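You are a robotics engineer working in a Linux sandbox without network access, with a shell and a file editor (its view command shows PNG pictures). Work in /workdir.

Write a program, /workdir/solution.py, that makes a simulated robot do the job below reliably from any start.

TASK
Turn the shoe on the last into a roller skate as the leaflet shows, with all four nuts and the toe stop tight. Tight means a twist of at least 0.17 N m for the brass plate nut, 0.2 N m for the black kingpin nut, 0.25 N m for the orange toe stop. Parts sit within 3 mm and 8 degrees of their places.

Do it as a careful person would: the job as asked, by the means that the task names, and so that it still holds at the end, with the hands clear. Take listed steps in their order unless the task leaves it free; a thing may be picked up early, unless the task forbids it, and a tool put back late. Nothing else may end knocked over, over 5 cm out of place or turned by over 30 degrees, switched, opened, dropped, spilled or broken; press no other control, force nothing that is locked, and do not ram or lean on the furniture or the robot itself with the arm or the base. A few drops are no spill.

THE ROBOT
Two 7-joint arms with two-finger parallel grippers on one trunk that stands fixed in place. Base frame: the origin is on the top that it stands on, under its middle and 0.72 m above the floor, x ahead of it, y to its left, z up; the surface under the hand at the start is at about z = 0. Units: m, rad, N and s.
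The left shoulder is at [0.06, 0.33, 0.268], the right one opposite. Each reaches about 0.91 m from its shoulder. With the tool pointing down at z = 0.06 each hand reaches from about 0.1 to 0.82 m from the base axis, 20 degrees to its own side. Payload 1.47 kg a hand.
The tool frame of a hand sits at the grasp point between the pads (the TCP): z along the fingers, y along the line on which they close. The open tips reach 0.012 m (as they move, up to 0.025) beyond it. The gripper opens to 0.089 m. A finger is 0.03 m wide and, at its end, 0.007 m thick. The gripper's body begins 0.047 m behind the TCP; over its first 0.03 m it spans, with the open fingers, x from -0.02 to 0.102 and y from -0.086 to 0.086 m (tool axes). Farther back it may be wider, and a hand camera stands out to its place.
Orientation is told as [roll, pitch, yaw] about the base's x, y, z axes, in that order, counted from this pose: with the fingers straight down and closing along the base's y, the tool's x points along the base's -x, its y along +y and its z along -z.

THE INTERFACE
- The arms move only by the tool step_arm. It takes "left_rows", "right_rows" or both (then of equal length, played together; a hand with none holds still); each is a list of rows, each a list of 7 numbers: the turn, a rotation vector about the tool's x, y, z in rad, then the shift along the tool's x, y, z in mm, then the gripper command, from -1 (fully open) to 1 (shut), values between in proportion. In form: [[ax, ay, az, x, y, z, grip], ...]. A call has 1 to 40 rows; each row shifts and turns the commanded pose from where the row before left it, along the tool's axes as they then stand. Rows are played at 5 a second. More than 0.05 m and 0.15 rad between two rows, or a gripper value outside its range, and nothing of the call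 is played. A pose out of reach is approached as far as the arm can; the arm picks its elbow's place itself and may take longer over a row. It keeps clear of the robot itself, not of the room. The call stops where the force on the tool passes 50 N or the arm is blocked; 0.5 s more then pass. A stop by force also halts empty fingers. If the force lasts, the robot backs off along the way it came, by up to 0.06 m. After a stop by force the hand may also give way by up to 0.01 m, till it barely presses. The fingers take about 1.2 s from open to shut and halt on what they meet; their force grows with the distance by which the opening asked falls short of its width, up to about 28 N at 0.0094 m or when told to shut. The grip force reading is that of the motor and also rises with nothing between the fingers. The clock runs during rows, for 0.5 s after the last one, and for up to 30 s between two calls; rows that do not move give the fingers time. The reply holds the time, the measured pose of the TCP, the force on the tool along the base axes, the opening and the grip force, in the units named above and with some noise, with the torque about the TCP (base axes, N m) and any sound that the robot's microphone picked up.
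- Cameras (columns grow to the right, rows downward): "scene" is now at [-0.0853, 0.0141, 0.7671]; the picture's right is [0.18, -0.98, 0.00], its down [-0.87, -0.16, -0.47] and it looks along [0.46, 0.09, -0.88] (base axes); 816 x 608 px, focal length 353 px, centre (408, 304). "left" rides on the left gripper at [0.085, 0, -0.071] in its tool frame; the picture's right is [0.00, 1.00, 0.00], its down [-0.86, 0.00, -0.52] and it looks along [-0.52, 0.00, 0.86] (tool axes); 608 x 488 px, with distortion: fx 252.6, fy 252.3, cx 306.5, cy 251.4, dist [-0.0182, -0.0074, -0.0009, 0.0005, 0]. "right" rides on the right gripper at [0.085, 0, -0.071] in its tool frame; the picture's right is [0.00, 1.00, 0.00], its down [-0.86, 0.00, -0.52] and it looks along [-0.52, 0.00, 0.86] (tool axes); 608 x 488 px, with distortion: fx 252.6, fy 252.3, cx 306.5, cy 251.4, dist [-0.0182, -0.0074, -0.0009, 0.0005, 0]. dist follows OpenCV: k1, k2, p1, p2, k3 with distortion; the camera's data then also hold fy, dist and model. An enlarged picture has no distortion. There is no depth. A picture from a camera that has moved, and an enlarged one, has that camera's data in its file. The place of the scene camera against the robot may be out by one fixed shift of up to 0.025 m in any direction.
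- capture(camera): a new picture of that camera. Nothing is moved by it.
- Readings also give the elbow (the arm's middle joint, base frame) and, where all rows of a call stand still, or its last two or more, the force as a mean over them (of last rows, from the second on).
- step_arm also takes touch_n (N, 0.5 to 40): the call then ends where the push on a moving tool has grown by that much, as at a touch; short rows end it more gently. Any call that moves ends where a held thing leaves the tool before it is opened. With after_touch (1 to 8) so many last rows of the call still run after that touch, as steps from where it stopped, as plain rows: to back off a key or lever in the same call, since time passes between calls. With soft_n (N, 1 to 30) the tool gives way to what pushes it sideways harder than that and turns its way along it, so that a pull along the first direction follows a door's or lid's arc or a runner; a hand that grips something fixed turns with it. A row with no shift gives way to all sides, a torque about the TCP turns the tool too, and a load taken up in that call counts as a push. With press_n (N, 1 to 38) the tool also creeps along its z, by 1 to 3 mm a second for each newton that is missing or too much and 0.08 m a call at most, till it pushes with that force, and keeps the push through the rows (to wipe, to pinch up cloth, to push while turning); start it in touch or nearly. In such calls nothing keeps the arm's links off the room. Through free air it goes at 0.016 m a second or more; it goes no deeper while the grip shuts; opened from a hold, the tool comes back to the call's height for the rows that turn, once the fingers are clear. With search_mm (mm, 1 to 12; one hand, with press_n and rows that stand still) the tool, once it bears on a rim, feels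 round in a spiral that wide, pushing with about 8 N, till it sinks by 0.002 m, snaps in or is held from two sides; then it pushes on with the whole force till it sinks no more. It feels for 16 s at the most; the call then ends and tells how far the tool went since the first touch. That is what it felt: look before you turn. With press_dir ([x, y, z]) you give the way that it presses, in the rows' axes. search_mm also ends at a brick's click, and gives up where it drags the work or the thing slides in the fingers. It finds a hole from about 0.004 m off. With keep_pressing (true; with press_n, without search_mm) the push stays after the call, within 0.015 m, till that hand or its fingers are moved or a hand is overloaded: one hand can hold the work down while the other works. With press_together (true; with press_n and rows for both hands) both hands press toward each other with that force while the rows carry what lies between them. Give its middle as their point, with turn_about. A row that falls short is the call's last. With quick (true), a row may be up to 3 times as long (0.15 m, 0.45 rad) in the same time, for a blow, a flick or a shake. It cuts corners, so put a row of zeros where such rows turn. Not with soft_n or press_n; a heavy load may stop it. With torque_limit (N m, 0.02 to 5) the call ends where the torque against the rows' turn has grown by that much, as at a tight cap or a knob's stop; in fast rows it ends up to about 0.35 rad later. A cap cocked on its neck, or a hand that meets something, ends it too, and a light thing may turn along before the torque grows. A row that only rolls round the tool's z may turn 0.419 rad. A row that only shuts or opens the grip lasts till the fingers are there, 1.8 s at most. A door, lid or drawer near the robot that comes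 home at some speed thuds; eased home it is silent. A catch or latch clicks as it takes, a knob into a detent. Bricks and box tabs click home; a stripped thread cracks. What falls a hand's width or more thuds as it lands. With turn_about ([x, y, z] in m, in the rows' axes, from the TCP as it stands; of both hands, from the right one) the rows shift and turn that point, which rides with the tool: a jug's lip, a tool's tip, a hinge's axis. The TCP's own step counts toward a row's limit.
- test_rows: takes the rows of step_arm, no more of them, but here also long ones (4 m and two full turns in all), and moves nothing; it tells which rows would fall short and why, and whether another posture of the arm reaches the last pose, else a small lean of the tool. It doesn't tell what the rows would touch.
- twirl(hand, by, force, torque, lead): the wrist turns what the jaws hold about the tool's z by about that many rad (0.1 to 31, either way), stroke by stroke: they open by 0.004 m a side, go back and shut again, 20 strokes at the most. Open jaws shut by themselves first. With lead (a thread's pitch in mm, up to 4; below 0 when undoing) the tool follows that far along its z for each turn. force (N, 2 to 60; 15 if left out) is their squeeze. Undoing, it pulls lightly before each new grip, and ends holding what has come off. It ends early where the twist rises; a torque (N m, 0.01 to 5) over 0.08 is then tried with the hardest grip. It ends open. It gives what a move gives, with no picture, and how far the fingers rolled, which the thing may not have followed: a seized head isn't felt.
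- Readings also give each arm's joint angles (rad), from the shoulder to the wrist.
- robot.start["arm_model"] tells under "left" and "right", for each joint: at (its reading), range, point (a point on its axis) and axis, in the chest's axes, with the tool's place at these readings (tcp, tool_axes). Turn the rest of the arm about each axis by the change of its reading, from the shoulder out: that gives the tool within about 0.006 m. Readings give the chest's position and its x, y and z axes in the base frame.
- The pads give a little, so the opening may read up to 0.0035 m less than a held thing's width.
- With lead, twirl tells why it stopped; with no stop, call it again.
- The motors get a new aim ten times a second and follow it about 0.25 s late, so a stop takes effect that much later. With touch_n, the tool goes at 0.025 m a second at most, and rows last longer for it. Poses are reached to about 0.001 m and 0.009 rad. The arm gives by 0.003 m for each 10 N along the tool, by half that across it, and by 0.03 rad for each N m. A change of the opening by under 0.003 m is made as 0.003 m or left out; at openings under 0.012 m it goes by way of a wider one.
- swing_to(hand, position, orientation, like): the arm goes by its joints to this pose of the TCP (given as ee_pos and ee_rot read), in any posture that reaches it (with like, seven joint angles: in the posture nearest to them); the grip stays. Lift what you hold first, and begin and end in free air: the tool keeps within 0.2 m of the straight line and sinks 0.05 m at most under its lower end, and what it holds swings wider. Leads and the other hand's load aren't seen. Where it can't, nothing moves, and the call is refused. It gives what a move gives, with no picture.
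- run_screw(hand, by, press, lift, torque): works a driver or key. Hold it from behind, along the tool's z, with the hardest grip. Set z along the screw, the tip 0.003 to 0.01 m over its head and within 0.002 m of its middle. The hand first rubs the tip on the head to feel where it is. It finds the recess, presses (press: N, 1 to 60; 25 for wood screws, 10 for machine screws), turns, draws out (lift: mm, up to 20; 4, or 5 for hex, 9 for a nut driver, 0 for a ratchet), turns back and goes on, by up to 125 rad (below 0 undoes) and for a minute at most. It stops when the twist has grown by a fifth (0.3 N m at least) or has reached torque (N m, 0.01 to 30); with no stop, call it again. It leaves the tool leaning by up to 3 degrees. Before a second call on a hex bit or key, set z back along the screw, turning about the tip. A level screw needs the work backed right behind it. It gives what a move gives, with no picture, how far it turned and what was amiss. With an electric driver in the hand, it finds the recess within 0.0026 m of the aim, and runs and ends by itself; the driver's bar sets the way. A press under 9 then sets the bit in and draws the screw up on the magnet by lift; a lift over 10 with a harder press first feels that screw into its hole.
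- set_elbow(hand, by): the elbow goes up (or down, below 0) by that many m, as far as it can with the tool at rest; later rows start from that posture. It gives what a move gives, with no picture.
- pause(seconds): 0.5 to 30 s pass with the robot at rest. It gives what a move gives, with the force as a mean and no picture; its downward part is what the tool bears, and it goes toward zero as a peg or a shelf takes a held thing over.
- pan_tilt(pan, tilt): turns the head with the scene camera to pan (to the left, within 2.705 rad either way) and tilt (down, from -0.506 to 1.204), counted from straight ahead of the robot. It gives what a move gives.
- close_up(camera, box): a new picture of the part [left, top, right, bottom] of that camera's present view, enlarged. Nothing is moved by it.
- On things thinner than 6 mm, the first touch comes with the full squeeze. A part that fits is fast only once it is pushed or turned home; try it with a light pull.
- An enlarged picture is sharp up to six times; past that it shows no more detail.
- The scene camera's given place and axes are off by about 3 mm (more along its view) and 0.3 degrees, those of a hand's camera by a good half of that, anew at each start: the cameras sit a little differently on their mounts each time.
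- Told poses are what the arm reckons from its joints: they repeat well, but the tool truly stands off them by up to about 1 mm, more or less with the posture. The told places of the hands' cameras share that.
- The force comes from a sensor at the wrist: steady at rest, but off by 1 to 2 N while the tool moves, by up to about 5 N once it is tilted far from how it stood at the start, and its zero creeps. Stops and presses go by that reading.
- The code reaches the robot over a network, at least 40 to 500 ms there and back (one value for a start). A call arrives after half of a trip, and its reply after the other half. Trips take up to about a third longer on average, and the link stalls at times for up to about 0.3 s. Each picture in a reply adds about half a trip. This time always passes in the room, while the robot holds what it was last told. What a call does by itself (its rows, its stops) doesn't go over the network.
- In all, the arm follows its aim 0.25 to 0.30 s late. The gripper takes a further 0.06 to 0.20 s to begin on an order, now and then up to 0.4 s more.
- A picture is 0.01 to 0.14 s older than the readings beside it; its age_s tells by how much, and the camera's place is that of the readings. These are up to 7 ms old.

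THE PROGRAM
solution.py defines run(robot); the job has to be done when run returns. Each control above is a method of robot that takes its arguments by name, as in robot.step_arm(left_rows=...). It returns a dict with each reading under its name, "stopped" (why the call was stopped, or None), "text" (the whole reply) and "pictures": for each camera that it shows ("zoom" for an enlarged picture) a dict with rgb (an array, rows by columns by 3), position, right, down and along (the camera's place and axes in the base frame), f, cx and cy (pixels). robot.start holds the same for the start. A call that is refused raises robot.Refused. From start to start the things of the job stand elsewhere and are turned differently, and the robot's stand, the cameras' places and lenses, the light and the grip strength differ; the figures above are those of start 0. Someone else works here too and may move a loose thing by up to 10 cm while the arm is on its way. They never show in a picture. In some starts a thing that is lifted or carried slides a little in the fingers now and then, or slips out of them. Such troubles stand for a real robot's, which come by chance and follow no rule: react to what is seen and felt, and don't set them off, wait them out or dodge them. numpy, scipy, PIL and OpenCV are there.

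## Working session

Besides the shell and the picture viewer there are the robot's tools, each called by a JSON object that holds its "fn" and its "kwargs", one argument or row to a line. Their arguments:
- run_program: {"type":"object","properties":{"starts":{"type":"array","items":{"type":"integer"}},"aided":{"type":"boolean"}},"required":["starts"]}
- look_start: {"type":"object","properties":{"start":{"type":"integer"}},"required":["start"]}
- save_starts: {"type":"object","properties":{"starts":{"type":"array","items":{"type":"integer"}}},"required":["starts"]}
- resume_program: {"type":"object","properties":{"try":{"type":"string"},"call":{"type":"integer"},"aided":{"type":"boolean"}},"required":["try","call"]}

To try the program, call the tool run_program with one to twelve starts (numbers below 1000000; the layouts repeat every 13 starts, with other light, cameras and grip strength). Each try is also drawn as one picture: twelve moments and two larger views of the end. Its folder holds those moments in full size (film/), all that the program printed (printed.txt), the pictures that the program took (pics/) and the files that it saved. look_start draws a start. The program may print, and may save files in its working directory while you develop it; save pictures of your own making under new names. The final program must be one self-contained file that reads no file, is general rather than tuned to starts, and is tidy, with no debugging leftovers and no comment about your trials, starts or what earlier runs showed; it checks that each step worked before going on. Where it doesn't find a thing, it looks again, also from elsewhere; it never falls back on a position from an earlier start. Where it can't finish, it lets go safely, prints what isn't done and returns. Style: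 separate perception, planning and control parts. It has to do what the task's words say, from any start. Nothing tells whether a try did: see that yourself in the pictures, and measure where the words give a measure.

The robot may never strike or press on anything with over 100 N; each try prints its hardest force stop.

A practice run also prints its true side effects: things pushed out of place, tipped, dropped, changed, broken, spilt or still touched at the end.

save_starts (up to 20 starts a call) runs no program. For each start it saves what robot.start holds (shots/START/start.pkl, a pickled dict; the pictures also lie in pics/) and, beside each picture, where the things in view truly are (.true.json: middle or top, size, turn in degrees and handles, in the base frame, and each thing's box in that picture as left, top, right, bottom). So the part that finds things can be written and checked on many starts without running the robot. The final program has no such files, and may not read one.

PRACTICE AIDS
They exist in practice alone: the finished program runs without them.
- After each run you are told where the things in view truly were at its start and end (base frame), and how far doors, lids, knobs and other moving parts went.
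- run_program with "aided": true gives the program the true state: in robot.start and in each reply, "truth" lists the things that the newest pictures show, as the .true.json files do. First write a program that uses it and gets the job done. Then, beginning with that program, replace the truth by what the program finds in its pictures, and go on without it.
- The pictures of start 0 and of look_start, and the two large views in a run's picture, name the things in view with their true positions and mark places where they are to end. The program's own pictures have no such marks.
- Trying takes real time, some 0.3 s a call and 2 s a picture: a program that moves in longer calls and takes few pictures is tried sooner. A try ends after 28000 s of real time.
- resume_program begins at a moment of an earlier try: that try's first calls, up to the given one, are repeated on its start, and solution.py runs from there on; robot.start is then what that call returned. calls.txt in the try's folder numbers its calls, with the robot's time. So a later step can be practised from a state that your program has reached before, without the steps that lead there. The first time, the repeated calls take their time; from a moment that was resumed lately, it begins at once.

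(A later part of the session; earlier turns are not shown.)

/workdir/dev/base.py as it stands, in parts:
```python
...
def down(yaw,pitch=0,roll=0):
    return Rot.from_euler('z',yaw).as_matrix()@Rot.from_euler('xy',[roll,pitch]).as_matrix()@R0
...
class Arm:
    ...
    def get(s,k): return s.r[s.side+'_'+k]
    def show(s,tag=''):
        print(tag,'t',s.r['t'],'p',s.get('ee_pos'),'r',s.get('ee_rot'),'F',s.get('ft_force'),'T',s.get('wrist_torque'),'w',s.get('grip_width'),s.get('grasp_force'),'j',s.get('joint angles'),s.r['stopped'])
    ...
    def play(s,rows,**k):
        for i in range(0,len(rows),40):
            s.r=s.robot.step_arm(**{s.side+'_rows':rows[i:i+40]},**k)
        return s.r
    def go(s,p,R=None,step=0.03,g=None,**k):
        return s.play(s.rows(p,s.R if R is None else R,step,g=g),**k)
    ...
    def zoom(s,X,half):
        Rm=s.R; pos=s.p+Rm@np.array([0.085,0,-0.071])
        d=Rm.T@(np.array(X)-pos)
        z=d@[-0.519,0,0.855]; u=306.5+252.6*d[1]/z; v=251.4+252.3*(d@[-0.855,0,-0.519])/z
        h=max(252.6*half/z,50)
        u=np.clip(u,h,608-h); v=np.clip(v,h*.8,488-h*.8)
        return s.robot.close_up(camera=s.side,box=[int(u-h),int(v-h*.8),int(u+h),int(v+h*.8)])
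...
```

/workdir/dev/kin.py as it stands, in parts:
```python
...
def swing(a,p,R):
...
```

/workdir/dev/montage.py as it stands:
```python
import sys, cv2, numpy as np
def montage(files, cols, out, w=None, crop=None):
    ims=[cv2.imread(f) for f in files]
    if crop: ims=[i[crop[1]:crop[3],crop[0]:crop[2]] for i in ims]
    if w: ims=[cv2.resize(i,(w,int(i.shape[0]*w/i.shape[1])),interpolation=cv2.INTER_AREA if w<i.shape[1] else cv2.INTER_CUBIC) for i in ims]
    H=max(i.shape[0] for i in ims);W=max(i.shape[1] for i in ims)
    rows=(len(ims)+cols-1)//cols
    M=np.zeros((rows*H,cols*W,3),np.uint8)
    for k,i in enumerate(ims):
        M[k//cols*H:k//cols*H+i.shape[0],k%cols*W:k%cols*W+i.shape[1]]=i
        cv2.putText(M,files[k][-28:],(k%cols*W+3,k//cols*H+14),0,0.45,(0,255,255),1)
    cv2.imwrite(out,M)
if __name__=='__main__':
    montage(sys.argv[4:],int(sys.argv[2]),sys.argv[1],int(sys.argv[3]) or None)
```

```bash
cd /workdir; sed -n 5,15p runs/008_start10/printed.txt | sed 's/ j \[.*\] / /' | cut -c1-330;  python3 dev/montage.py dev/m1.png 3 0 $(ls runs/008_start10/pics/0{0[1-9],[1-9]?}*.png 2>/dev/null| head -6)
```

```text
 t 10.9 p [0.4118, 0.0448, 0.0449] r [0.0, 0.0, 1.574] F [-0.4, -0.5, -0.3] T [0.08, -0.04, 0.01] w 0.0541 0.0 None
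held t 12.6 p [0.4119, 0.0447, 0.0454] r [0.0, 0.002, 1.574] F [-0.6, -0.3, 0.8] T [0.14, 0.02, 0.03] w 0.04 23.1 None
 t 14.6 p [0.4114, 0.0452, 0.2297] r [-0.002, 0.002, 1.565] F [-0.4, 0.0, -2.6] T [-0.01, -0.06, 0.0] w 0.04 22.7 None
 t 18.4 p [0.2672, 0.045, 0.2001] r [0.002, 0.005, 1.576] F [0.0, 0.7, -2.5] T [-0.07, -0.02, 0.01] w 0.04 23.1 None
down t 20.4 p [0.2675, 0.0449, 0.1935] r [0.0, 0.002, 1.572] F [-0.1, -0.3, -2.3] T [0.03, -0.02, 0.01] w 0.04 23.3 stopped in row 7 (left hand): the force on the tool changed by as much as was asked; the commanded pose now lies on the row's line, as far along as the tool got
   >> ["left joints allow a turn about the tool's z of: [3.316, -4.363]", "stopped in row 7 (left hand): the force on the tool changed by as much as was asked; the commanded pose now lies on the row's line, as far along as the tool got"]
search t 29.9 p [0.2682, 0.0484, 0.1754] r [0.0, 0.0, 1.571] F [0.3, 0.3, -2.6] T [-0.06, 0.04, 0.0] w 0.04 23.3 stopped in row 5 (left hand): it sank and bears again, or is held from two sides; the commanded pose is now the measured one
   >> ["left joints allow a turn about the tool's z of: [3.316, -4.538]", 'the left tool went since the first touch: [0.0005, 0.0047, -0.018]', 'stopped in row 5 (left hand): it sank and bears again, or is held from two sides; the commanded pose is now the measured one']
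swing [0.463 0.238 0.2  ] [ 0.22 -0.15 -0.    2.29  0.    1.   -1.35] 0.0 dt 1.6
 t 35.6 p [0.4635, 0.2381, 0.2003] r [0.0, -0.002, 1.573] F [0.1, -0.5, 0.0] T [0.07, 0.02, 0.0] w 0.0347 0.1 None
 t 38.8 p [0.4625, 0.2382, 0.0396] r [0.0, -0.002, 1.571] F [-0.2, 0.2, 0.1] T [-0.02, -0.03, 0.0] w 0.0347 0.1 None
```

View /workdir/dev/m1.png

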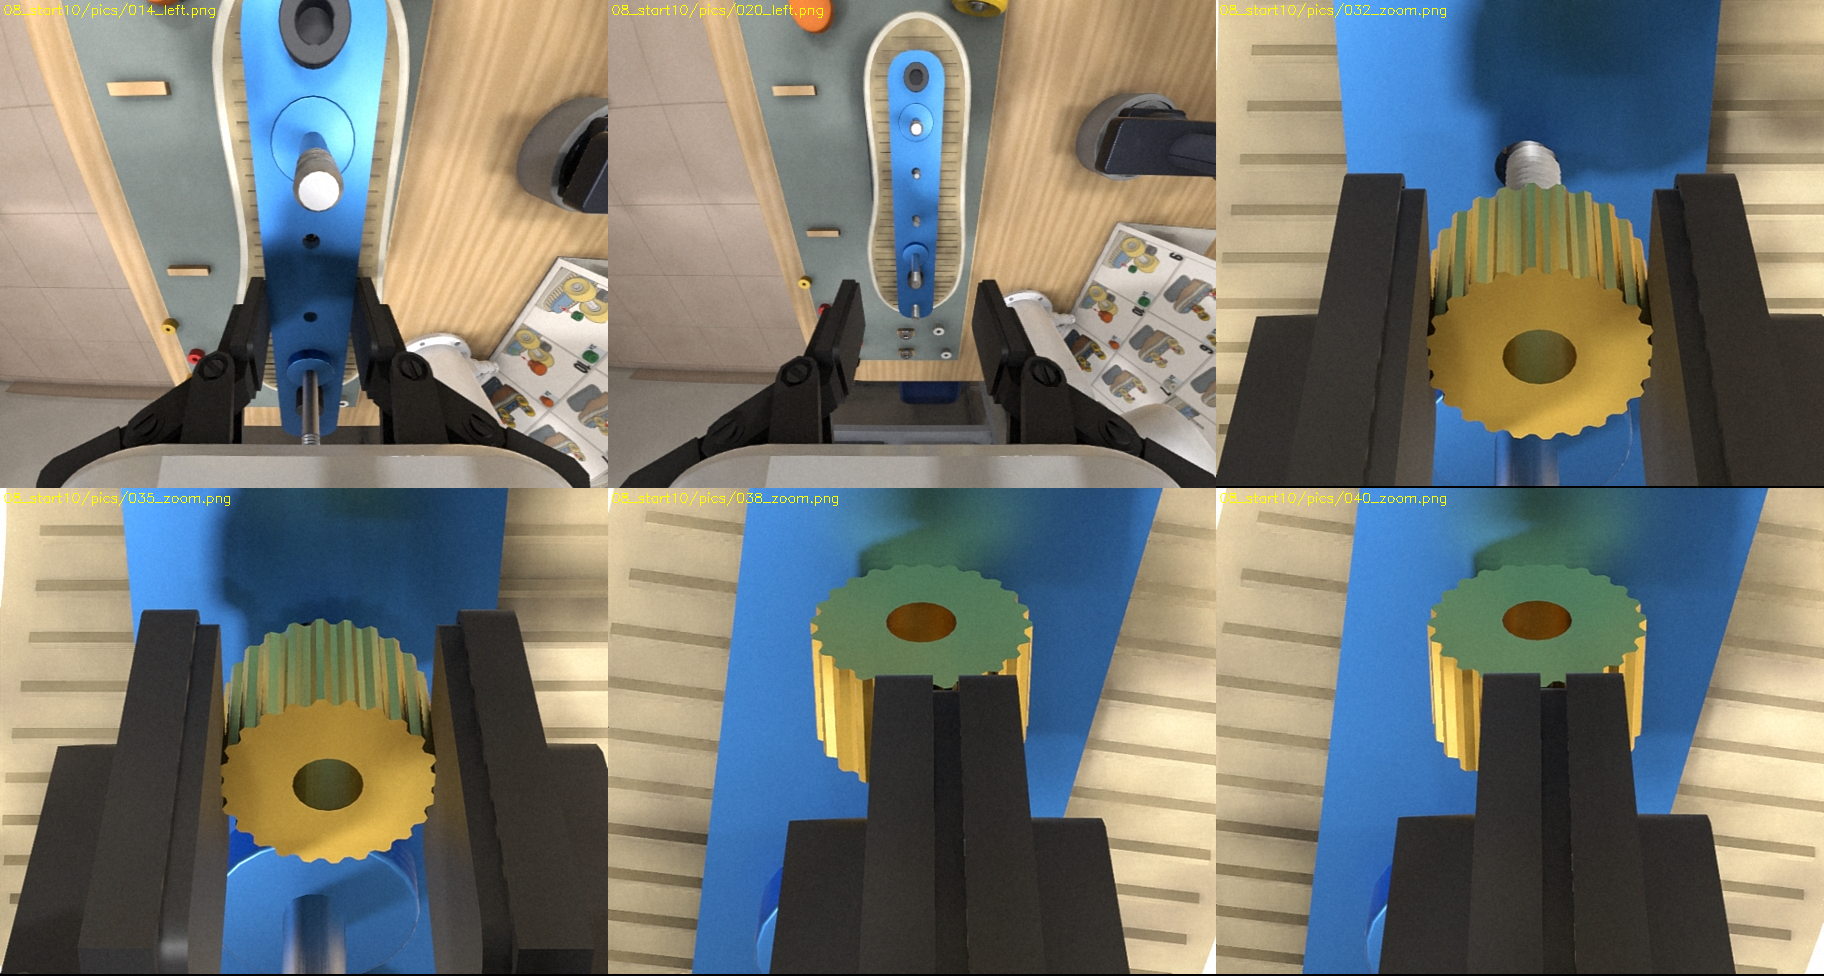

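```bash
cd /workdir; sed -n 14,30p runs/008_start10/calls.txt | tr '\n' ';'
cat > dev/e5.py <<'E'
def run(robot):
    print(list(robot.start.keys()))
    L=Arm(robot,'left'); L.g=1
    rad=np.radians
    def extra(): print('   >>',[l for l in L.r['text'].split('\n') if not l.startswith(('left_','right_','t:','chest','head'))])
    D=down(rad(90))
    P=[0.2675,0.0552,0.205]
    L.go(P,D,step=0.01); L.show()
    for i in range(3):
        L.r=robot.pause(seconds=0.5); L.show('p')
    for i in range(3):
        L.go(P,D); L.show('c')
    for i in range(6):
        L.play([[0,0,0,0.2,0,0,1]]); L.show('dx')
    L.go(P,D); L.show('c')
    L.go(P,D); L.show('c')
    L.go([P[0],P[1],0.185],D,step=0.001,touch_n=4); L.show('down'); extra()
    L.r=robot.pause(seconds=0.5); L.show('p')
    L.zoom([0.267,0.055,0.175],0.03)
    for i in range(3):
        L.r=robot.twirl(hand='left',by=12,lead=1.0,torque=0.2); L.show('twirl'); extra()
        L.zoom([0.267,0.055,0.17],0.03)
        if L.r['stopped']: break
E
cat dev/base.py dev/kin.py dev/e5.py > solution.py
```

```text
14 31.1 s step_arm;15 32.7 s step_arm;16 32.7 s capture;17 34.0 s step_arm;18 35.6 s swing_to;19 37.2 s step_arm;20 38.8 s step_arm;21 40.2 s step_arm;22 42.4 s step_arm;23 44.1 s swing_to;24 46.1 s step_arm;25 46.9 s step_arm;26 47.0 s close_up;27 49.8 s step_arm;28 49.8 s close_up;29 70.5 s twirl;30 70.5 s close_up;
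```

{"fn": "resume_program", "kwargs": {
  "try": "008_start10",
  "call": 23
}}

```text
start 10: the program ran to its end; ended at 202 s after 24 calls; force stops 0; side effects: skate plate is still touched; picture: runs/009_start10/film.png
truly, at the start (base frame, m): blue skate plate middle [0.412, 0.053, 0.049], turned 90.0 degrees; red truck cushion middle [0.44, 0.305, 0.017], turned 88.0 degrees; skate truck middle [0.193, -0.179, 0.035], turned -9.0 degrees; white truck cushion middle [0.221, 0.358, 0.017], turned 144.0 degrees; cushion retainer middle [0.287, 0.369, 0.021], turned 90.0 degrees; red truck cushion middle [0.39, 0.398, 0.017], turned -78.0 degrees; skate truck middle [0.389, -0.288, 0.035], turned -93.0 degrees; white truck cushion middle [0.201, 0.432, 0.017], turned -60.0 degrees; cushion retainer middle [0.287, 0.431, 0.021], turned 90.0 degrees; green toe spacer middle [0.305, -0.179, 0.016], turned 141.0 degrees; brass plate nut middle [0.463, 0.238, 0.017], turned 2.0 degrees; black kingpin nut middle [0.404, 0.463, 0.017], turned -151.0 degrees; brass plate nut middle [0.462, 0.369, 0.017], turned 178.0 degrees; black kingpin nut middle [0.387, 0.283, 0.017], turned -166.0 degrees; orange toe stop middle [0.372, -0.122, 0.027], turned -170.0 degrees; skate shoe middle [0.267, 0.05, 0.09], turned 90.0 degrees
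truly, at the end (base frame, m): blue skate plate middle [0.266, 0.057, 0.179], turned 92.0 degrees; red truck cushion middle [0.44, 0.305, 0.017], turned 88.0 degrees; skate truck middle [0.193, -0.179, 0.035], turned -9.0 degrees; white truck cushion middle [0.221, 0.358, 0.017], turned 144.0 degrees; cushion retainer middle [0.287, 0.369, 0.021], turned 90.0 degrees; red truck cushion middle [0.39, 0.398, 0.017], turned -78.0 degrees; skate truck middle [0.389, -0.288, 0.035], turned -93.0 degrees; white truck cushion middle [0.201, 0.432, 0.017], turned -60.0 degrees; cushion retainer middle [0.287, 0.431, 0.021], turned 90.0 degrees; green toe spacer middle [0.305, -0.179, 0.016], turned 141.0 degrees; brass plate nut middle [0.267, 0.055, 0.163], turned 115.0 degrees; black kingpin nut middle [0.404, 0.463, 0.017], turned -151.0 degrees; brass plate nut middle [0.462, 0.369, 0.017], turned 178.0 degrees; black kingpin nut middle [0.387, 0.283, 0.017], turned -166.0 degrees; orange toe stop middle [0.372, -0.122, 0.027], turned -170.0 degrees; skate shoe middle [0.267, 0.05, 0.09], turned 90.0 degrees
0.0] w 0.0207 22.9 j [0.902, -0.401, 0.023, 2.505, 0.01, 1.037, -0.654] None
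dx t 54.0 p [0.2672, 0.0548, 0.2041] r [0.0, 0.0, 1.571] F [0.0, -0.1, -0.5] T [0.02, 0.0, 0.0] w 0.0207 23.2 j [0.902, -0.401, 0.023, 2.505, 0.01, 1.037, -0.654] None
dx t 54.8 p [0.2672, 0.0538, 0.2042] r [0.0, 0.0, 1.571] F [0.1, -0.2, -0.1] T [0.03, 0.01, 0.0] w 0.0207 22.3 j [0.902, -0.398, 0.023, 2.503, 0.01, 1.037, -0.653] None
dx t 55.6 p [0.2672, 0.0539, 0.2041] r [0.0, 0.0, 1.571] F [0.2, -0.2, -0.1] T [0.02, 0.03, 0.01] w 0.0207 22.8 j [0.902, -0.398, 0.023, 2.503, 0.01, 1.037, -0.653] None
dx t 56.4 p [0.2672, 0.0539, 0.2041] r [0.0, 0.0, 1.571] F [0.0, -0.1, 0.0] T [0.02, 0.0, 0.0] w 0.0207 23.0 j [0.902, -0.398, 0.023, 2.503, 0.01, 1.037, -0.653] None
c t 57.2 p [0.2671, 0.0549, 0.2048] r [0.0, 0.0, 1.571] F [0.1, -0.2, -0.4] T [0.04, 0.01, 0.0] w 0.0207 22.7 j [0.902, -0.403, 0.023, 2.505, 0.01, 1.04, -0.654] None
c t 58.0 p [0.2682, 0.0551, 0.2059] r [0.0, 0.0, 1.571] F [0.1, -0.3, -0.4] T [0.04, 0.01, 0.0] w 0.0207 23.0 j [0.901, -0.401, 0.021, 2.501, 0.009, 1.042, -0.656] None
down t 61.6 p [0.2677, 0.0548, 0.1921] r [0.0, 0.002, 1.571] F [-1.5, -0.9, -0.5] T [-0.01, -0.03, 0.01] w 0.0207 23.3 j [0.901, -0.384, 0.023, 2.527, 0.01, 0.998, -0.656] stopped in row 15 (left hand): the force on the tool changed by as much as was asked; the commanded pose now lies on the row's line, as far along as the tool got
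   >> ["left joints allow a turn about the tool's z of: [3.316, -4.538]", "stopped in row 15 (left hand): the force on the tool changed by as much as was asked; the commanded pose now lies on the row's line, as far along as the tool got"]
p t 62.6 p [0.2677, 0.0548, 0.1921] r [0.0, 0.002, 1.571] F [-1.8, -0.6, -0.9] T [-0.03, -0.02, 0.01] w 0.0207 23.2 j [0.901, -0.384, 0.023, 2.527, 0.01, 0.998, -0.656] None
twirl t 103.6 p [0.2675, 0.0547, 0.1906] r [0.0, 0.01, -1.01] F [0.3, 0.0, 0.0] T [-0.01, 0.05, 0.0] w 0.032 0.1 j [1.567, -0.454, -0.599, 2.513, -0.29, 1.042, -2.981] None
   >> ['fingers rolled: 12.008', 'strokes: 5']
twirl t 152.8 p [0.2681, 0.0548, 0.1888] r [0.005, 0.013, -0.45] F [0.1, 0.0, 0.4] T [0.0, 0.02, 0.01] w 0.032 0.1 j [1.508, -0.433, -0.55, 2.515, -0.255, 1.03, -2.454] None
   >> ['fingers rolled: 12.008', 'strokes: 5']
twirl t 201.5 p [0.2683, 0.0549, 0.1875] r [0.016, 0.013, 0.114] F [0.6, -0.9, 0.6] T [0.05, 0.0, -0.02] w 0.032 0.1 j [1.403, -0.401, -0.454, 2.513, -0.197, 1.021, -1.941] None
   >> ['fingers rolled: 12.008', 'strokes: 5']
```

```bash
cd /workdir; head -12 runs/009_start10/printed.txt | sed 's/ F \[.*//' | cut -c1-430;  python3 dev/montage.py dev/m1.png 4 480 runs/009_start10/pics/*zoom.png
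```

```text
['stopped', 'text', 't', 'left_ee_pos', 'left_ee_rot', 'left_ft_force', 'left_wrist_torque', 'left_grip_width', 'left_grasp_force', 'left_joint angles', 'left_elbow', 'right_ee_pos', 'right_ee_rot', 'right_ft_force', 'right_wrist_torque', 'right_grip_width', 'right_grasp_force', 'right_joint angles', 'right_elbow', 'chest position', 'chest axes', 'head pan, tilt', 'pictures', 'arm_model']
 t 46.1 p [0.2679, 0.0561, 0.2042] r [0.0, 0.0, 1.571]
p t 47.2 p [0.2678, 0.0561, 0.2046] r [0.0, 0.0, 1.571]
p t 48.2 p [0.2678, 0.0561, 0.2046] r [0.0, 0.0, 1.571]
p t 49.3 p [0.2678, 0.0561, 0.2046] r [0.0, 0.0, 1.571]
c t 50.1 p [0.2679, 0.0551, 0.2054] r [0.0, 0.0, 1.571]
c t 50.9 p [0.2679, 0.0552, 0.2053] r [0.0, 0.0, 1.571]
c t 51.7 p [0.2671, 0.0548, 0.204] r [0.0, 0.0, 1.571]
dx t 52.5 p [0.2672, 0.0548, 0.2041] r [0.0, 0.0, 1.571]
dx t 53.2 p [0.2672, 0.0548, 0.2041] r [0.0, 0.0, 1.571]
dx t 54.0 p [0.2672, 0.0548, 0.2041] r [0.0, 0.0, 1.571]
dx t 54.8 p [0.2672, 0.0538, 0.2042] r [0.0, 0.0, 1.571]
```

View /workdir/dev/m1.png

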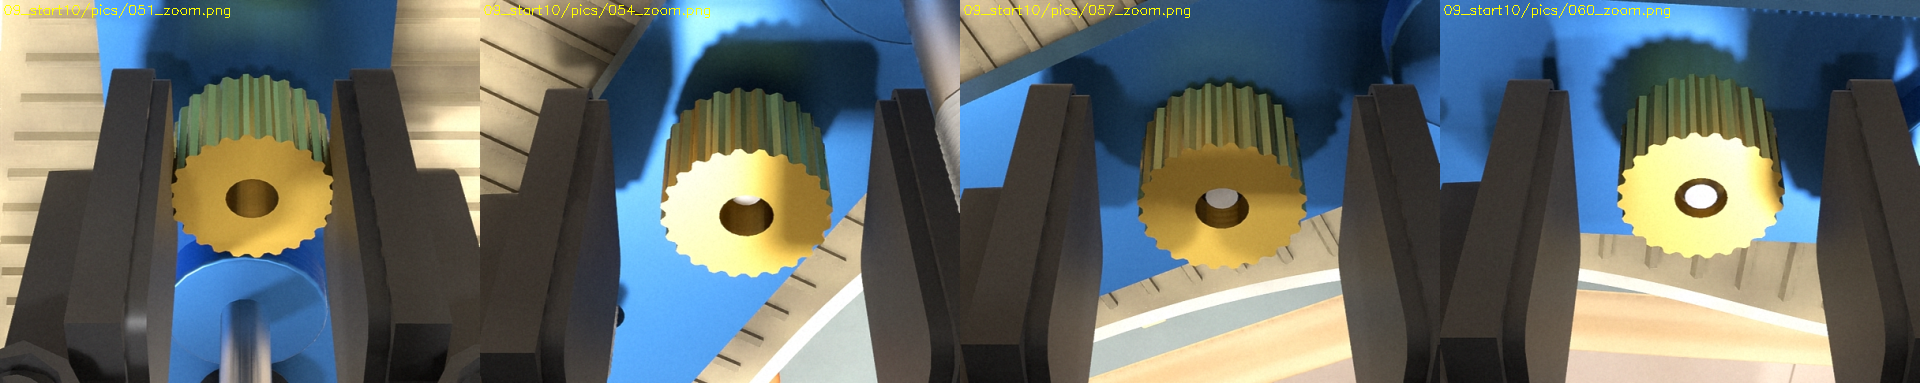

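```bash
cd /workdir
cat > dev/e6.py <<'E'
class Timed:
    def __init__(s,r): s._r=r; s.start=r.start; s.Refused=r.Refused; s.t=r.start['t']
    def __getattr__(s,n):
        def f(**k):
            t=time.time(); o=getattr(s._r,n)(**k); print('   T',n,round(time.time()-t,1),o.get('t'),flush=True); return o
        return f
def run(robot):
    print('begin',time.strftime('%X'))
    robot=Timed(robot)
    L=Arm(robot,'left'); Rr=Arm(robot,'right')
    rad=np.radians
    swing(L,[0.29,0.30,0.33],down(rad(25)))
    swing(Rr,[0.29,-0.28,0.33],down(rad(-25)))
    for h in ('left','right'):
        robot.capture(camera=h)
        robot.close_up(camera=h,box=[60,20,380,277])
        robot.close_up(camera=h,box=[228,20,548,277])
    swing(L,[0.412,0.1,0.28],down(rad(90)))
    robot.capture(camera='left')
    robot.close_up(camera='left',box=[146,0,466,257])
    print('end',time.strftime('%X'))
E
cat dev/base.py dev/kin.py dev/e6.py > solution.py
python3 - <<'E'
import cv2,json,numpy as np
f='runs/007_start2/pics/009_zoom'
im=cv2.imread(f+'.png').max(2); c=json.load(open(f+'.json')); print(c['f'],c['cx'],c['cy'],c['position'])
for v in range(78,300,8):
    row=np.where(im[v,303:]<70)[0]
    if len(row): 
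        s=0.292/c['f']*1000
        print(round((v-77)*s),round(row.min()*s-14.05,1),round((row.max()+1)*s-14.05,1),end=' | ')
E
```

```text
910.6 305.8 244.1 [0.3506, 0.0998, 0.3786]
0 2.3 7.4 | 3 0.4 7.4 | 5 0.4 7.4 | 8 0.4 7.4 | 11 0.4 13.8 | 13 0.4 13.8 | 16 0.4 13.8 | 18 0.4 13.8 | 21 0.4 13.8 | 23 0.4 13.8 | 26 0.4 13.8 | 29 0.4 13.8 | 31 0.4 13.8 | 34 0.4 13.8 | 36 0.4 13.8 | 39 0.1 13.8 | 41 2.0 14.2 | 44 2.0 16.7 | 46 2.6 19.3 | 49 4.9 21.9 | 52 3.6 24.4 | 54 3.3 27.0 | 57 3.3 29.6 | 59 2.9 34.1 | 62 2.6 39.2 | 64 2.3 43.7 | 67 3.3 48.5 | 70 2.0 50.1 | 
```

{"fn": "run_program", "kwargs": {
  "starts": [0,1,5,8]
}}

```text
start 0: the program ran to its end; ended at 9 s after 11 calls; force stops 0; side effects: none; picture: runs/010_start0/film.png
truly, at the start (base frame, m): blue skate plate middle [0.412, 0.053, 0.049], turned 90.0 degrees; red truck cushion middle [0.22, 0.477, 0.012], turned -29.0 degrees; skate truck middle [0.369, -0.18, 0.035], turned 179.0 degrees; white truck cushion middle [0.347, 0.223, 0.017], turned -102.0 degrees; cushion retainer middle [0.287, 0.369, 0.021], turned 90.0 degrees; red truck cushion middle [0.346, 0.457, 0.017], turned 14.0 degrees; skate truck middle [0.438, -0.351, 0.033], turned -87.0 degrees; white truck cushion middle [0.36, 0.132, 0.017], turned -119.0 degrees; cushion retainer middle [0.287, 0.431, 0.021], turned 90.0 degrees; green toe spacer middle [0.454, -0.178, 0.016], turned 37.0 degrees; brass plate nut middle [0.221, 0.366, 0.017], turned -152.0 degrees; black kingpin nut middle [0.285, 0.313, 0.017], turned -151.0 degrees; brass plate nut middle [0.175, 0.22, 0.017], turned -104.0 degrees; black kingpin nut middle [0.28, 0.228, 0.017], turned -38.0 degrees; orange toe stop middle [0.24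, -0.265, 0.027], turned 165.0 degrees; skate shoe middle [0.267, 0.05, 0.09], turned 90.0 degrees
truly, at the end (base frame, m): blue skate plate middle [0.412, 0.053, 0.049], turned 90.0 degrees; red truck cushion middle [0.22, 0.477, 0.012], turned -29.0 degrees; skate truck middle [0.369, -0.18, 0.035], turned 179.0 degrees; white truck cushion middle [0.347, 0.223, 0.017], turned -102.0 degrees; cushion retainer middle [0.287, 0.369, 0.021], turned 90.0 degrees; red truck cushion middle [0.346, 0.457, 0.017], turned 14.0 degrees; skate truck middle [0.438, -0.351, 0.033], turned -87.0 degrees; white truck cushion middle [0.36, 0.132, 0.017], turned -119.0 degrees; cushion retainer middle [0.287, 0.431, 0.021], turned 90.0 degrees; green toe spacer middle [0.454, -0.178, 0.016], turned 37.0 degrees; brass plate nut middle [0.221, 0.366, 0.017], turned -152.0 degrees; black kingpin nut middle [0.285, 0.313, 0.017], turned -151.0 degrees; brass plate nut middle [0.175, 0.22, 0.017], turned -104.0 degrees; black kingpin nut middle [0.28, 0.228, 0.017], turned -38.0 degrees; orange toe stop middle [0.24, -0.265, 0.027], turned 165.0 degrees; skate shoe middle [0.267, 0.05, 0.09], turned 90.0 degrees
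begin 08:05:56
   T swing_to 2.2 1.8
swing [0.29 0.3  0.33] [ 0.13 -0.86  0.    2.43 -0.    1.57 -2.58] 0.0 dt 1.8
 t 1.8 p [0.2901, 0.3001, 0.3298] r [-0.002, 0.0, 0.436] F [0.1, -0.2, 0.1] T [0.03, 0.01, 0.0] w 0.0888 0.1 j [0.152, -0.855, -0.014, 2.428, -0.009, 1.569, -2.562] None
   T swing_to 2.1 3.6
swing [ 0.29 -0.28  0.33] [ 0.21 -0.84 -0.    2.42  0.    1.56 -2.49] 0.0 dt 3.6
 t 3.6 p [0.2894, -0.2798, 0.3297] r [0.002, -0.003, -0.435] F [-0.1, -0.4, 0.3] T [0.06, 0.01, 0.01] w 0.0888 0.1 j [0.253, -0.848, -0.023, 2.426, -0.017, 1.56, -2.47] None
   T capture 1.8 None
   T close_up 1.2 None
   T close_up 1.0 None
   T capture 1.4 None
   T close_up 1.0 None
   T close_up 1.1 None
   T swing_to 3.5 7.8
swing [0.412 0.1   0.28 ] [ 0.58 -0.19  0.    2.1  -0.    1.24 -0.99] 0.0 dt 6.0
 t 7.8 p [0.4118, 0.1001, 0.2802] r [-0.004, 0.002, 1.569] F [-0.2, -0.2, -0.1] T [0.02, -0.03, 0.01] w 0.0888 0.1 j [0.555, -0.195, 0.023, 2.101, 0.003, 1.234, -0.997] None
   T capture 1.4 None
   T close_up 1.1 None
end 08:06:14

start 1: the program ran to its end; ended at 8 s after 11 calls; force stops 0; side effects: none; picture: runs/010_start1/film.png
truly, at the start (base frame, m): blue skate plate middle [0.412, 0.053, 0.049], turned 90.0 degrees; red truck cushion middle [0.332, 0.435, 0.017], turned -45.0 degrees; skate truck middle [0.201, -0.2, 0.035], turned 10.0 degrees; white truck cushion middle [0.474, 0.014, 0.012], turned -125.0 degrees; cushion retainer middle [0.287, 0.369, 0.021], turned 90.0 degrees; red truck cushion middle [0.477, 0.36, 0.011], turned 82.0 degrees; skate truck middle [0.269, -0.357, 0.038], turned -65.0 degrees; white truck cushion middle [0.181, 0.292, 0.017], turned 139.0 degrees; cushion retainer middle [0.287, 0.431, 0.021], turned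 90.0 degrees; green toe spacer middle [0.455, -0.201, 0.016], turned 135.0 degrees; brass plate nut middle [0.36, 0.18, 0.017], turned -64.0 degrees; black kingpin nut middle [0.474, 0.238, 0.013], turned 90.0 degrees; brass plate nut middle [0.364, 0.297, 0.017], turned -96.0 degrees; black kingpin nut middle [0.18, 0.238, 0.017], turned -19.0 degrees; orange toe stop middle [0.388, -0.34, 0.027], turned -66.0 degrees; skate shoe middle [0.267, 0.05, 0.09], turned 90.0 degrees
truly, at the end (base frame, m): blue skate plate middle [0.412, 0.053, 0.049], turned 90.0 degrees; red truck cushion middle [0.332, 0.435, 0.017], turned -45.0 degrees; skate truck middle [0.201, -0.2, 0.035], turned 10.0 degrees; white truck cushion middle [0.474, 0.014, 0.012], turned -125.0 degrees; cushion retainer middle [0.287, 0.369, 0.021], turned 90.0 degrees; red truck cushion middle [0.477, 0.36, 0.011], turned 82.0 degrees; skate truck middle [0.269, -0.357, 0.038], turned -65.0 degrees; white truck cushion middle [0.181, 0.292, 0.017], turned 139.0 degrees; cushion retainer middle [0.287, 0.431, 0.021], turned 90.0 degrees; green toe spacer middle [0.455, -0.201, 0.016], turned 135.0 degrees; brass plate nut middle [0.36, 0.18, 0.017], turned -64.0 degrees; black kingpin nut middle [0.474, 0.238, 0.013], turned 90.0 degrees; brass plate nut middle [0.364, 0.297, 0.017], turned -96.0 degrees; black kingpin nut middle [0.18, 0.238, 0.017], turned -19.0 degrees; orange toe stop middle [0.388, -0.34, 0.027], turned -66.0 degrees; skate shoe middle [0.267, 0.05, 0.09], turned 90.0 degrees
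begin 08:05:57
   T swing_to 1.9 1.6
swing [0.29 0.3  0.33] [ 0.13 -0.86  0.    2.43 -0.    1.57 -2.58] 0.0 dt 1.6
 t 1.6 p [0.29, 0.3001, 0.3301] r [-0.004, 0.0, 0.435] F [0.0, -0.3, 0.1] T [0.04, 0.0, 0.0] w 0.0888 0.1 j [0.154, -0.857, -0.016, 2.428, -0.009, 1.569, -2.564] None
   T swing_to 2.2 3.5
swing [ 0.29 -0.28  0.33] [ 0.21 -0.84  0.    2.42 -0.    1.56 -2.49] 0.0 dt 3.5
 t 3.5 p [0.2893, -0.2799, 0.3299] r [-0.004, 0.0, -0.44] F [0.0, 0.0, 0.2] T [0.01, 0.01, 0.02] w 0.0888 0.1 j [0.255, -0.843, -0.023, 2.423, -0.019, 1.564, -2.463] None
   T capture 1.8 None
   T close_up 1.1 None
   T close_up 1.0 None
   T capture 1.4 None
   T close_up 1.1 None
   T close_up 1.0 None
   T swing_to 3.1 7.7
swing [0.412 0.1   0.28 ] [ 0.58 -0.19  0.    2.1  -0.    1.24 -0.99] 0.0 dt 6.1
 t 7.7 p [0.4119, 0.0998, 0.2801] r [0.002, 0.0, 1.573] F [-0.2, -0.4, 0.1] T [0.06, -0.02, 0.0] w 0.0888 0.1 j [0.562, -0.192, 0.016, 2.094, 0.005, 1.239, -0.995] None
   T capture 1.8 None
   T close_up 1.0 None
end 08:06:14

start 5: the program ran to its end; ended at 12 s after 11 calls; force stops 0; side effects: none; picture: runs/010_start5/film.png
truly, at the start (base frame, m): blue skate plate middle [0.412, 0.053, 0.049], turned 90.0 degrees; red truck cushion middle [0.484, 0.393, 0.011], turned 85.0 degrees; skate truck middle [0.258, -0.171, 0.035], turned -45.0 degrees; white truck cushion middle [0.175, 0.102, 0.017], turned -7.0 degrees; cushion retainer middle [0.287, 0.369, 0.021], turned 90.0 degrees; red truck cushion middle [0.235, 0.478, 0.012], turned -112.0 degrees; skate truck middle [0.356, -0.399, 0.025], turned 92.0 degrees; white truck cushion middle [0.371, 0.258, 0.017], turned -6.0 degrees; cushion retainer middle [0.287, 0.431, 0.021], turned 90.0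 degrees; green toe spacer middle [0.378, -0.154, 0.016], turned 128.0 degrees; brass plate nut middle [0.477, 0.075, 0.011], turned -99.0 degrees; black kingpin nut middle [0.264, 0.319, 0.017], turned 77.0 degrees; brass plate nut middle [0.426, 0.456, 0.017], turned 7.0 degrees; black kingpin nut middle [0.431, 0.228, 0.017], turned 18.0 degrees; orange toe stop middle [0.215, -0.321, 0.027], turned 149.0 degrees; skate shoe middle [0.267, 0.05, 0.09], turned 90.0 degrees
truly, at the end (base frame, m): blue skate plate middle [0.412, 0.053, 0.049], turned 90.0 degrees; red truck cushion middle [0.484, 0.393, 0.011], turned 85.0 degrees; skate truck middle [0.258, -0.171, 0.035], turned -45.0 degrees; white truck cushion middle [0.175, 0.102, 0.017], turned -7.0 degrees; cushion retainer middle [0.287, 0.369, 0.021], turned 90.0 degrees; red truck cushion middle [0.235, 0.478, 0.012], turned -112.0 degrees; skate truck middle [0.356, -0.399, 0.025], turned 92.0 degrees; white truck cushion middle [0.371, 0.258, 0.017], turned -6.0 degrees; cushion retainer middle [0.287, 0.431, 0.021], turned 90.0 degrees; green toe spacer middle [0.378, -0.154, 0.016], turned 128.0 degrees; brass plate nut middle [0.477, 0.075, 0.011], turned -99.0 degrees; black kingpin nut middle [0.264, 0.319, 0.017], turned 77.0 degrees; brass plate nut middle [0.426, 0.456, 0.017], turned 7.0 degrees; black kingpin nut middle [0.431, 0.228, 0.017], turned 18.0 degrees; orange toe stop middle [0.215, -0.321, 0.027], turned 149.0 degrees; skate shoe middle [0.267, 0.05, 0.09], turned 90.0 degrees
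begin 08:05:56
   T swing_to 2.1 1.9
swing [0.29 0.3  0.33] [ 0.13 -0.86  0.    2.43 -0.    1.57 -2.58] 0.0 dt 1.9
 t 1.9 p [0.2898, 0.2999, 0.3299] r [-0.002, 0.0, 0.436] F [0.3, 0.3, 0.4] T [-0.03, 0.04, 0.0] w 0.0888 0.2 j [0.148, -0.857, -0.012, 2.429, -0.009, 1.569, -2.564] None
   T swing_to 2.2 3.9
swing [ 0.29 -0.28  0.33] [ 0.21 -0.84  0.    2.42 -0.    1.56 -2.49] 0.0 dt 3.9
 t 3.9 p [0.2894, -0.2804, 0.3298] r [0.002, 0.002, -0.434] F [0.0, 0.0, 0.1] T [0.0, 0.0, 0.0] w 0.0888 0.0 j [0.253, -0.845, -0.026, 2.423, -0.016, 1.564, -2.471] None
   T capture 2.0 None
   T close_up 1.7 None
   T close_up 1.6 None
   T capture 1.6 None
   T close_up 1.5 None
   T close_up 1.7 None
   T swing_to 3.4 10.5
swing [0.412 0.1   0.28 ] [ 0.58 -0.19  0.    2.1  -0.    1.24 -0.99] 0.0 dt 8.6
 t 10.5 p [0.4121, 0.0999, 0.28] r [-0.002, -0.003, 1.571] F [0.0, 0.1, 0.3] T [-0.02, 0.0, 0.0] w 0.0888 0.2 j [0.555, -0.192, 0.024, 2.096, 0.0, 1.237, -0.991] None
   T capture 2.1 None
   T close_up 1.5 None
end 08:06:18

start 8: the program ran to its end; ended at 12 s after 11 calls; force stops 0; side effects: none; picture: runs/010_start8/film.png
truly, at the start (base frame, m): blue skate plate middle [0.412, 0.053, 0.049], turned 90.0 degrees; red truck cushion middle [0.173, -0.043, 0.017], turned 35.0 degrees; skate truck middle [0.327, -0.143, 0.035], turned -105.0 degrees; white truck cushion middle [0.262, 0.304, 0.017], turned 14.0 degrees; cushion retainer middle [0.287, 0.369, 0.021], turned 90.0 degrees; red truck cushion middle [0.248, 0.397, 0.017], turned 76.0 degrees; skate truck middle [0.379, -0.32, 0.035], turned -27.0 degrees; white truck cushion middle [0.222, 0.468, 0.017], turned -151.0 degrees; cushion retainer middle [0.287, 0.431, 0.021], turned 90.0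 degrees; green toe spacer middle [0.279, -0.269, 0.016], turned -135.0 degrees; brass plate nut middle [0.451, 0.386, 0.017], turned -73.0 degrees; black kingpin nut middle [0.177, 0.261, 0.017], turned 26.0 degrees; brass plate nut middle [0.176, 0.154, 0.017], turned 12.0 degrees; black kingpin nut middle [0.478, 0.209, 0.012], turned -90.0 degrees; orange toe stop middle [0.241, -0.436, 0.016], turned 135.0 degrees; skate shoe middle [0.267, 0.05, 0.09], turned 90.0 degrees
truly, at the end (base frame, m): blue skate plate middle [0.412, 0.053, 0.049], turned 90.0 degrees; red truck cushion middle [0.173, -0.043, 0.017], turned 35.0 degrees; skate truck middle [0.327, -0.143, 0.035], turned -105.0 degrees; white truck cushion middle [0.262, 0.304, 0.017], turned 14.0 degrees; cushion retainer middle [0.287, 0.369, 0.021], turned 90.0 degrees; red truck cushion middle [0.248, 0.397, 0.017], turned 76.0 degrees; skate truck middle [0.379, -0.32, 0.035], turned -27.0 degrees; white truck cushion middle [0.222, 0.468, 0.017], turned -151.0 degrees; cushion retainer middle [0.287, 0.431, 0.021], turned 90.0 degrees; green toe spacer middle [0.279, -0.269, 0.016], turned -135.0 degrees; brass plate nut middle [0.451, 0.386, 0.017], turned -73.0 degrees; black kingpin nut middle [0.177, 0.261, 0.017], turned 26.0 degrees; brass plate nut middle [0.176, 0.154, 0.017], turned 12.0 degrees; black kingpin nut middle [0.478, 0.209, 0.012], turned -90.0 degrees; orange toe stop middle [0.241, -0.436, 0.016], turned 135.0 degrees; skate shoe middle [0.267, 0.05, 0.09], turned 90.0 degrees
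begin 08:05:56
   T swing_to 2.4 2.1
swing [0.29 0.3  0.33] [ 0.13 -0.86 -0.    2.43  0.    1.57 -2.58] 0.0 dt 2.1
 t 2.1 p [0.2899, 0.2999, 0.3302] r [0.0, -0.005, 0.436] F [0.0, -0.1, 0.1] T [0.02, 0.0, -0.01] w 0.0888 0.1 j [0.154, -0.859, -0.012, 2.429, -0.012, 1.567, -2.559] None
   T swing_to 2.0 4.2
swing [ 0.29 -0.28  0.33] [ 0.21 -0.84 -0.    2.42  0.    1.56 -2.49] 0.0 dt 4.2
 t 4.2 p [0.2903, -0.2798, 0.3292] r [0.0, 0.0, -0.438] F [-0.1, 0.1, -0.1] T [-0.02, -0.02, -0.01] w 0.0888 0.0 j [0.25, -0.841, -0.021, 2.423, -0.016, 1.56, -2.466] None
   T capture 2.0 None
   T close_up 1.5 None
   T close_up 1.7 None
   T capture 1.8 None
   T close_up 1.5 None
   T close_up 1.5 None
   T swing_to 3.4 10.3
swing [0.412 0.1   0.28 ] [ 0.58 -0.19  0.    2.1  -0.    1.24 -0.99] 0.0 dt 8.2
 t 10.3 p [0.4115, 0.0996, 0.2799] r [0.005, 0.003, 1.573] F [0.0, -0.3, 0.0] T [0.04, 0.01, -0.01] w 0.0888 0.0 j [0.552, -0.192, 0.024, 2.096, 0.01, 1.239, -0.998] None
   T capture 2.3 None
   T close_up 1.5 None
end 08:06:18
```

```bash
cd /workdir; for d in $(ls -d runs/* | tail -4); do echo $d; grep -E '^(begin|end|   T)' $d/printed.txt | tr -d '\n'; echo; done
```

```text
runs/010_start0
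begin 08:05:56   T swing_to 2.2 1.8   T swing_to 2.1 3.6   T capture 1.8 None   T close_up 1.2 None   T close_up 1.0 None   T capture 1.4 None   T close_up 1.0 None   T close_up 1.1 None   T swing_to 3.5 7.8   T capture 1.4 None   T close_up 1.1 Noneend 08:06:14
runs/010_start1
begin 08:05:57   T swing_to 1.9 1.6   T swing_to 2.2 3.5   T capture 1.8 None   T close_up 1.1 None   T close_up 1.0 None   T capture 1.4 None   T close_up 1.1 None   T close_up 1.0 None   T swing_to 3.1 7.7   T capture 1.8 None   T close_up 1.0 Noneend 08:06:14
runs/010_start5
begin 08:05:56   T swing_to 2.1 1.9   T swing_to 2.2 3.9   T capture 2.0 None   T close_up 1.7 None   T close_up 1.6 None   T capture 1.6 None   T close_up 1.5 None   T close_up 1.7 None   T swing_to 3.4 10.5   T capture 2.1 None   T close_up 1.5 Noneend 08:06:18
runs/010_start8
begin 08:05:56   T swing_to 2.4 2.1   T swing_to 2.0 4.2   T capture 2.0 None   T close_up 1.5 None   T close_up 1.7 None   T capture 1.8 None   T close_up 1.5 None   T close_up 1.5 None   T swing_to 3.4 10.3   T capture 2.3 None   T close_up 1.5 Noneend 08:06:18
```

```bash
cd /workdir
ls runs/010_start5/pics | tr '\n' ' '; python3 dev/montage.py dev/m1.png 3 0 runs/010_start5/pics/{003_left,004_zoom,005_zoom}.png runs/010_start8/pics/{006_right,005_zoom,010_left}.png
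```

```text
000_left.json 000_left.png 000_right.json 000_right.png 000_scene.json 000_scene.png 003_left.json 003_left.png 004_zoom.json 004_zoom.png 006_zoom.json 006_zoom.png 007_right.json 007_right.png 008_zoom.json 008_zoom.png 009_zoom.json 009_zoom.png 012_left.json 012_left.png 013_zoom.json 013_zoom.png [ WARN:0@0.038] global loadsave.cpp:275 findDecoder imread_('runs/010_start5/pics/005_zoom.png'): can't open/read file: check file path/integrity
[ WARN:0@0.038] global loadsave.cpp:275 findDecoder imread_('runs/010_start8/pics/006_right.png'): can't open/read file: check file path/integrity
[ WARN:0@0.038] global loadsave.cpp:275 findDecoder imread_('runs/010_start8/pics/005_zoom.png'): can't open/read file: check file path/integrity
[ WARN:0@0.038] global loadsave.cpp:275 findDecoder imread_('runs/010_start8/pics/010_left.png'): can't open/read file: check file path/integrity
Traceback (most recent call last):
  File "/workdir/dev/montage.py", line 14, in <module>
    montage(sys.argv[4:],int(sys.argv[2]),sys.argv[1],int(sys.argv[3]) or None)
    ~~~~~~~^^^^^^^^^^^^^^^^^^^^^^^^^^^^^^^^^^^^^^^^^^^^^^^^^^^^^^^^^^^^^^^^^^^^
  File "/workdir/dev/montage.py", line 6, in montage
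    H=max(i.shape[0] for i in ims);W=max(i.shape[1] for i in ims)
  File "/workdir/dev/montage.py", line 6, in <genexpr>
    H=max(i.shape[0] for i in ims);W=max(i.shape[1] for i in ims)
          ^^^^^^^
AttributeError: 'NoneType' object has no attribute 'shape'
```

View /workdir/dev/m1.png

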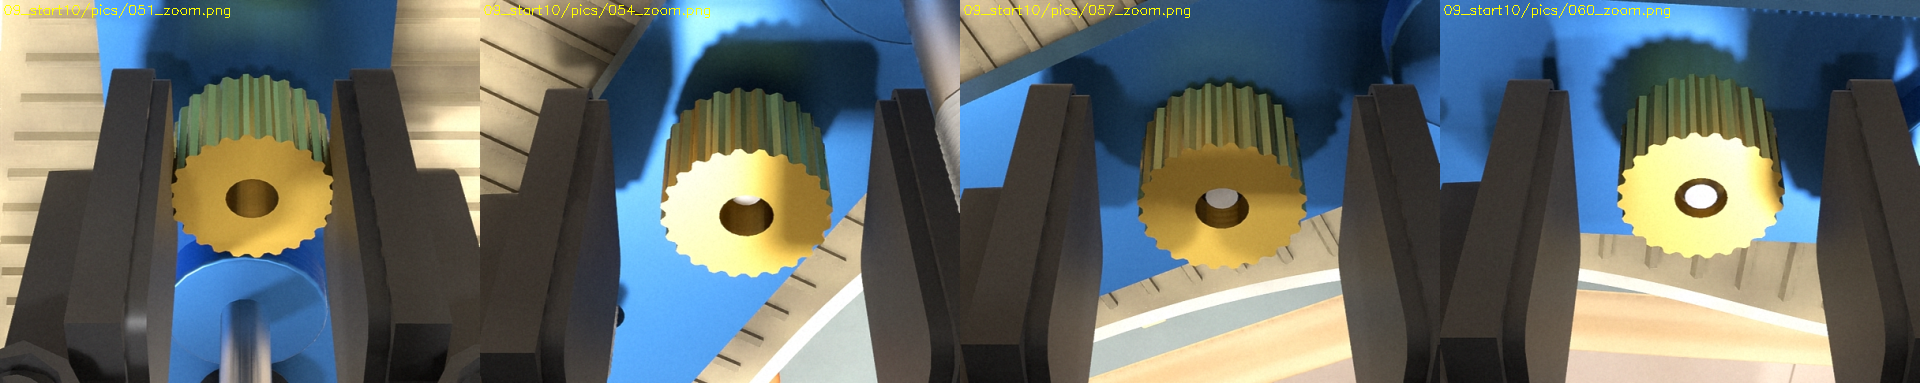

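```bash
cd /workdir; A=(runs/010_start5/pics/0*.png); B=(runs/010_start8/pics/0*.png); python3 dev/montage.py dev/m1.png 3 0 ${A[3]} ${A[4]} ${A[5]} ${B[6]} ${B[5]} ${B[9]}
```

```text
(no output)
```

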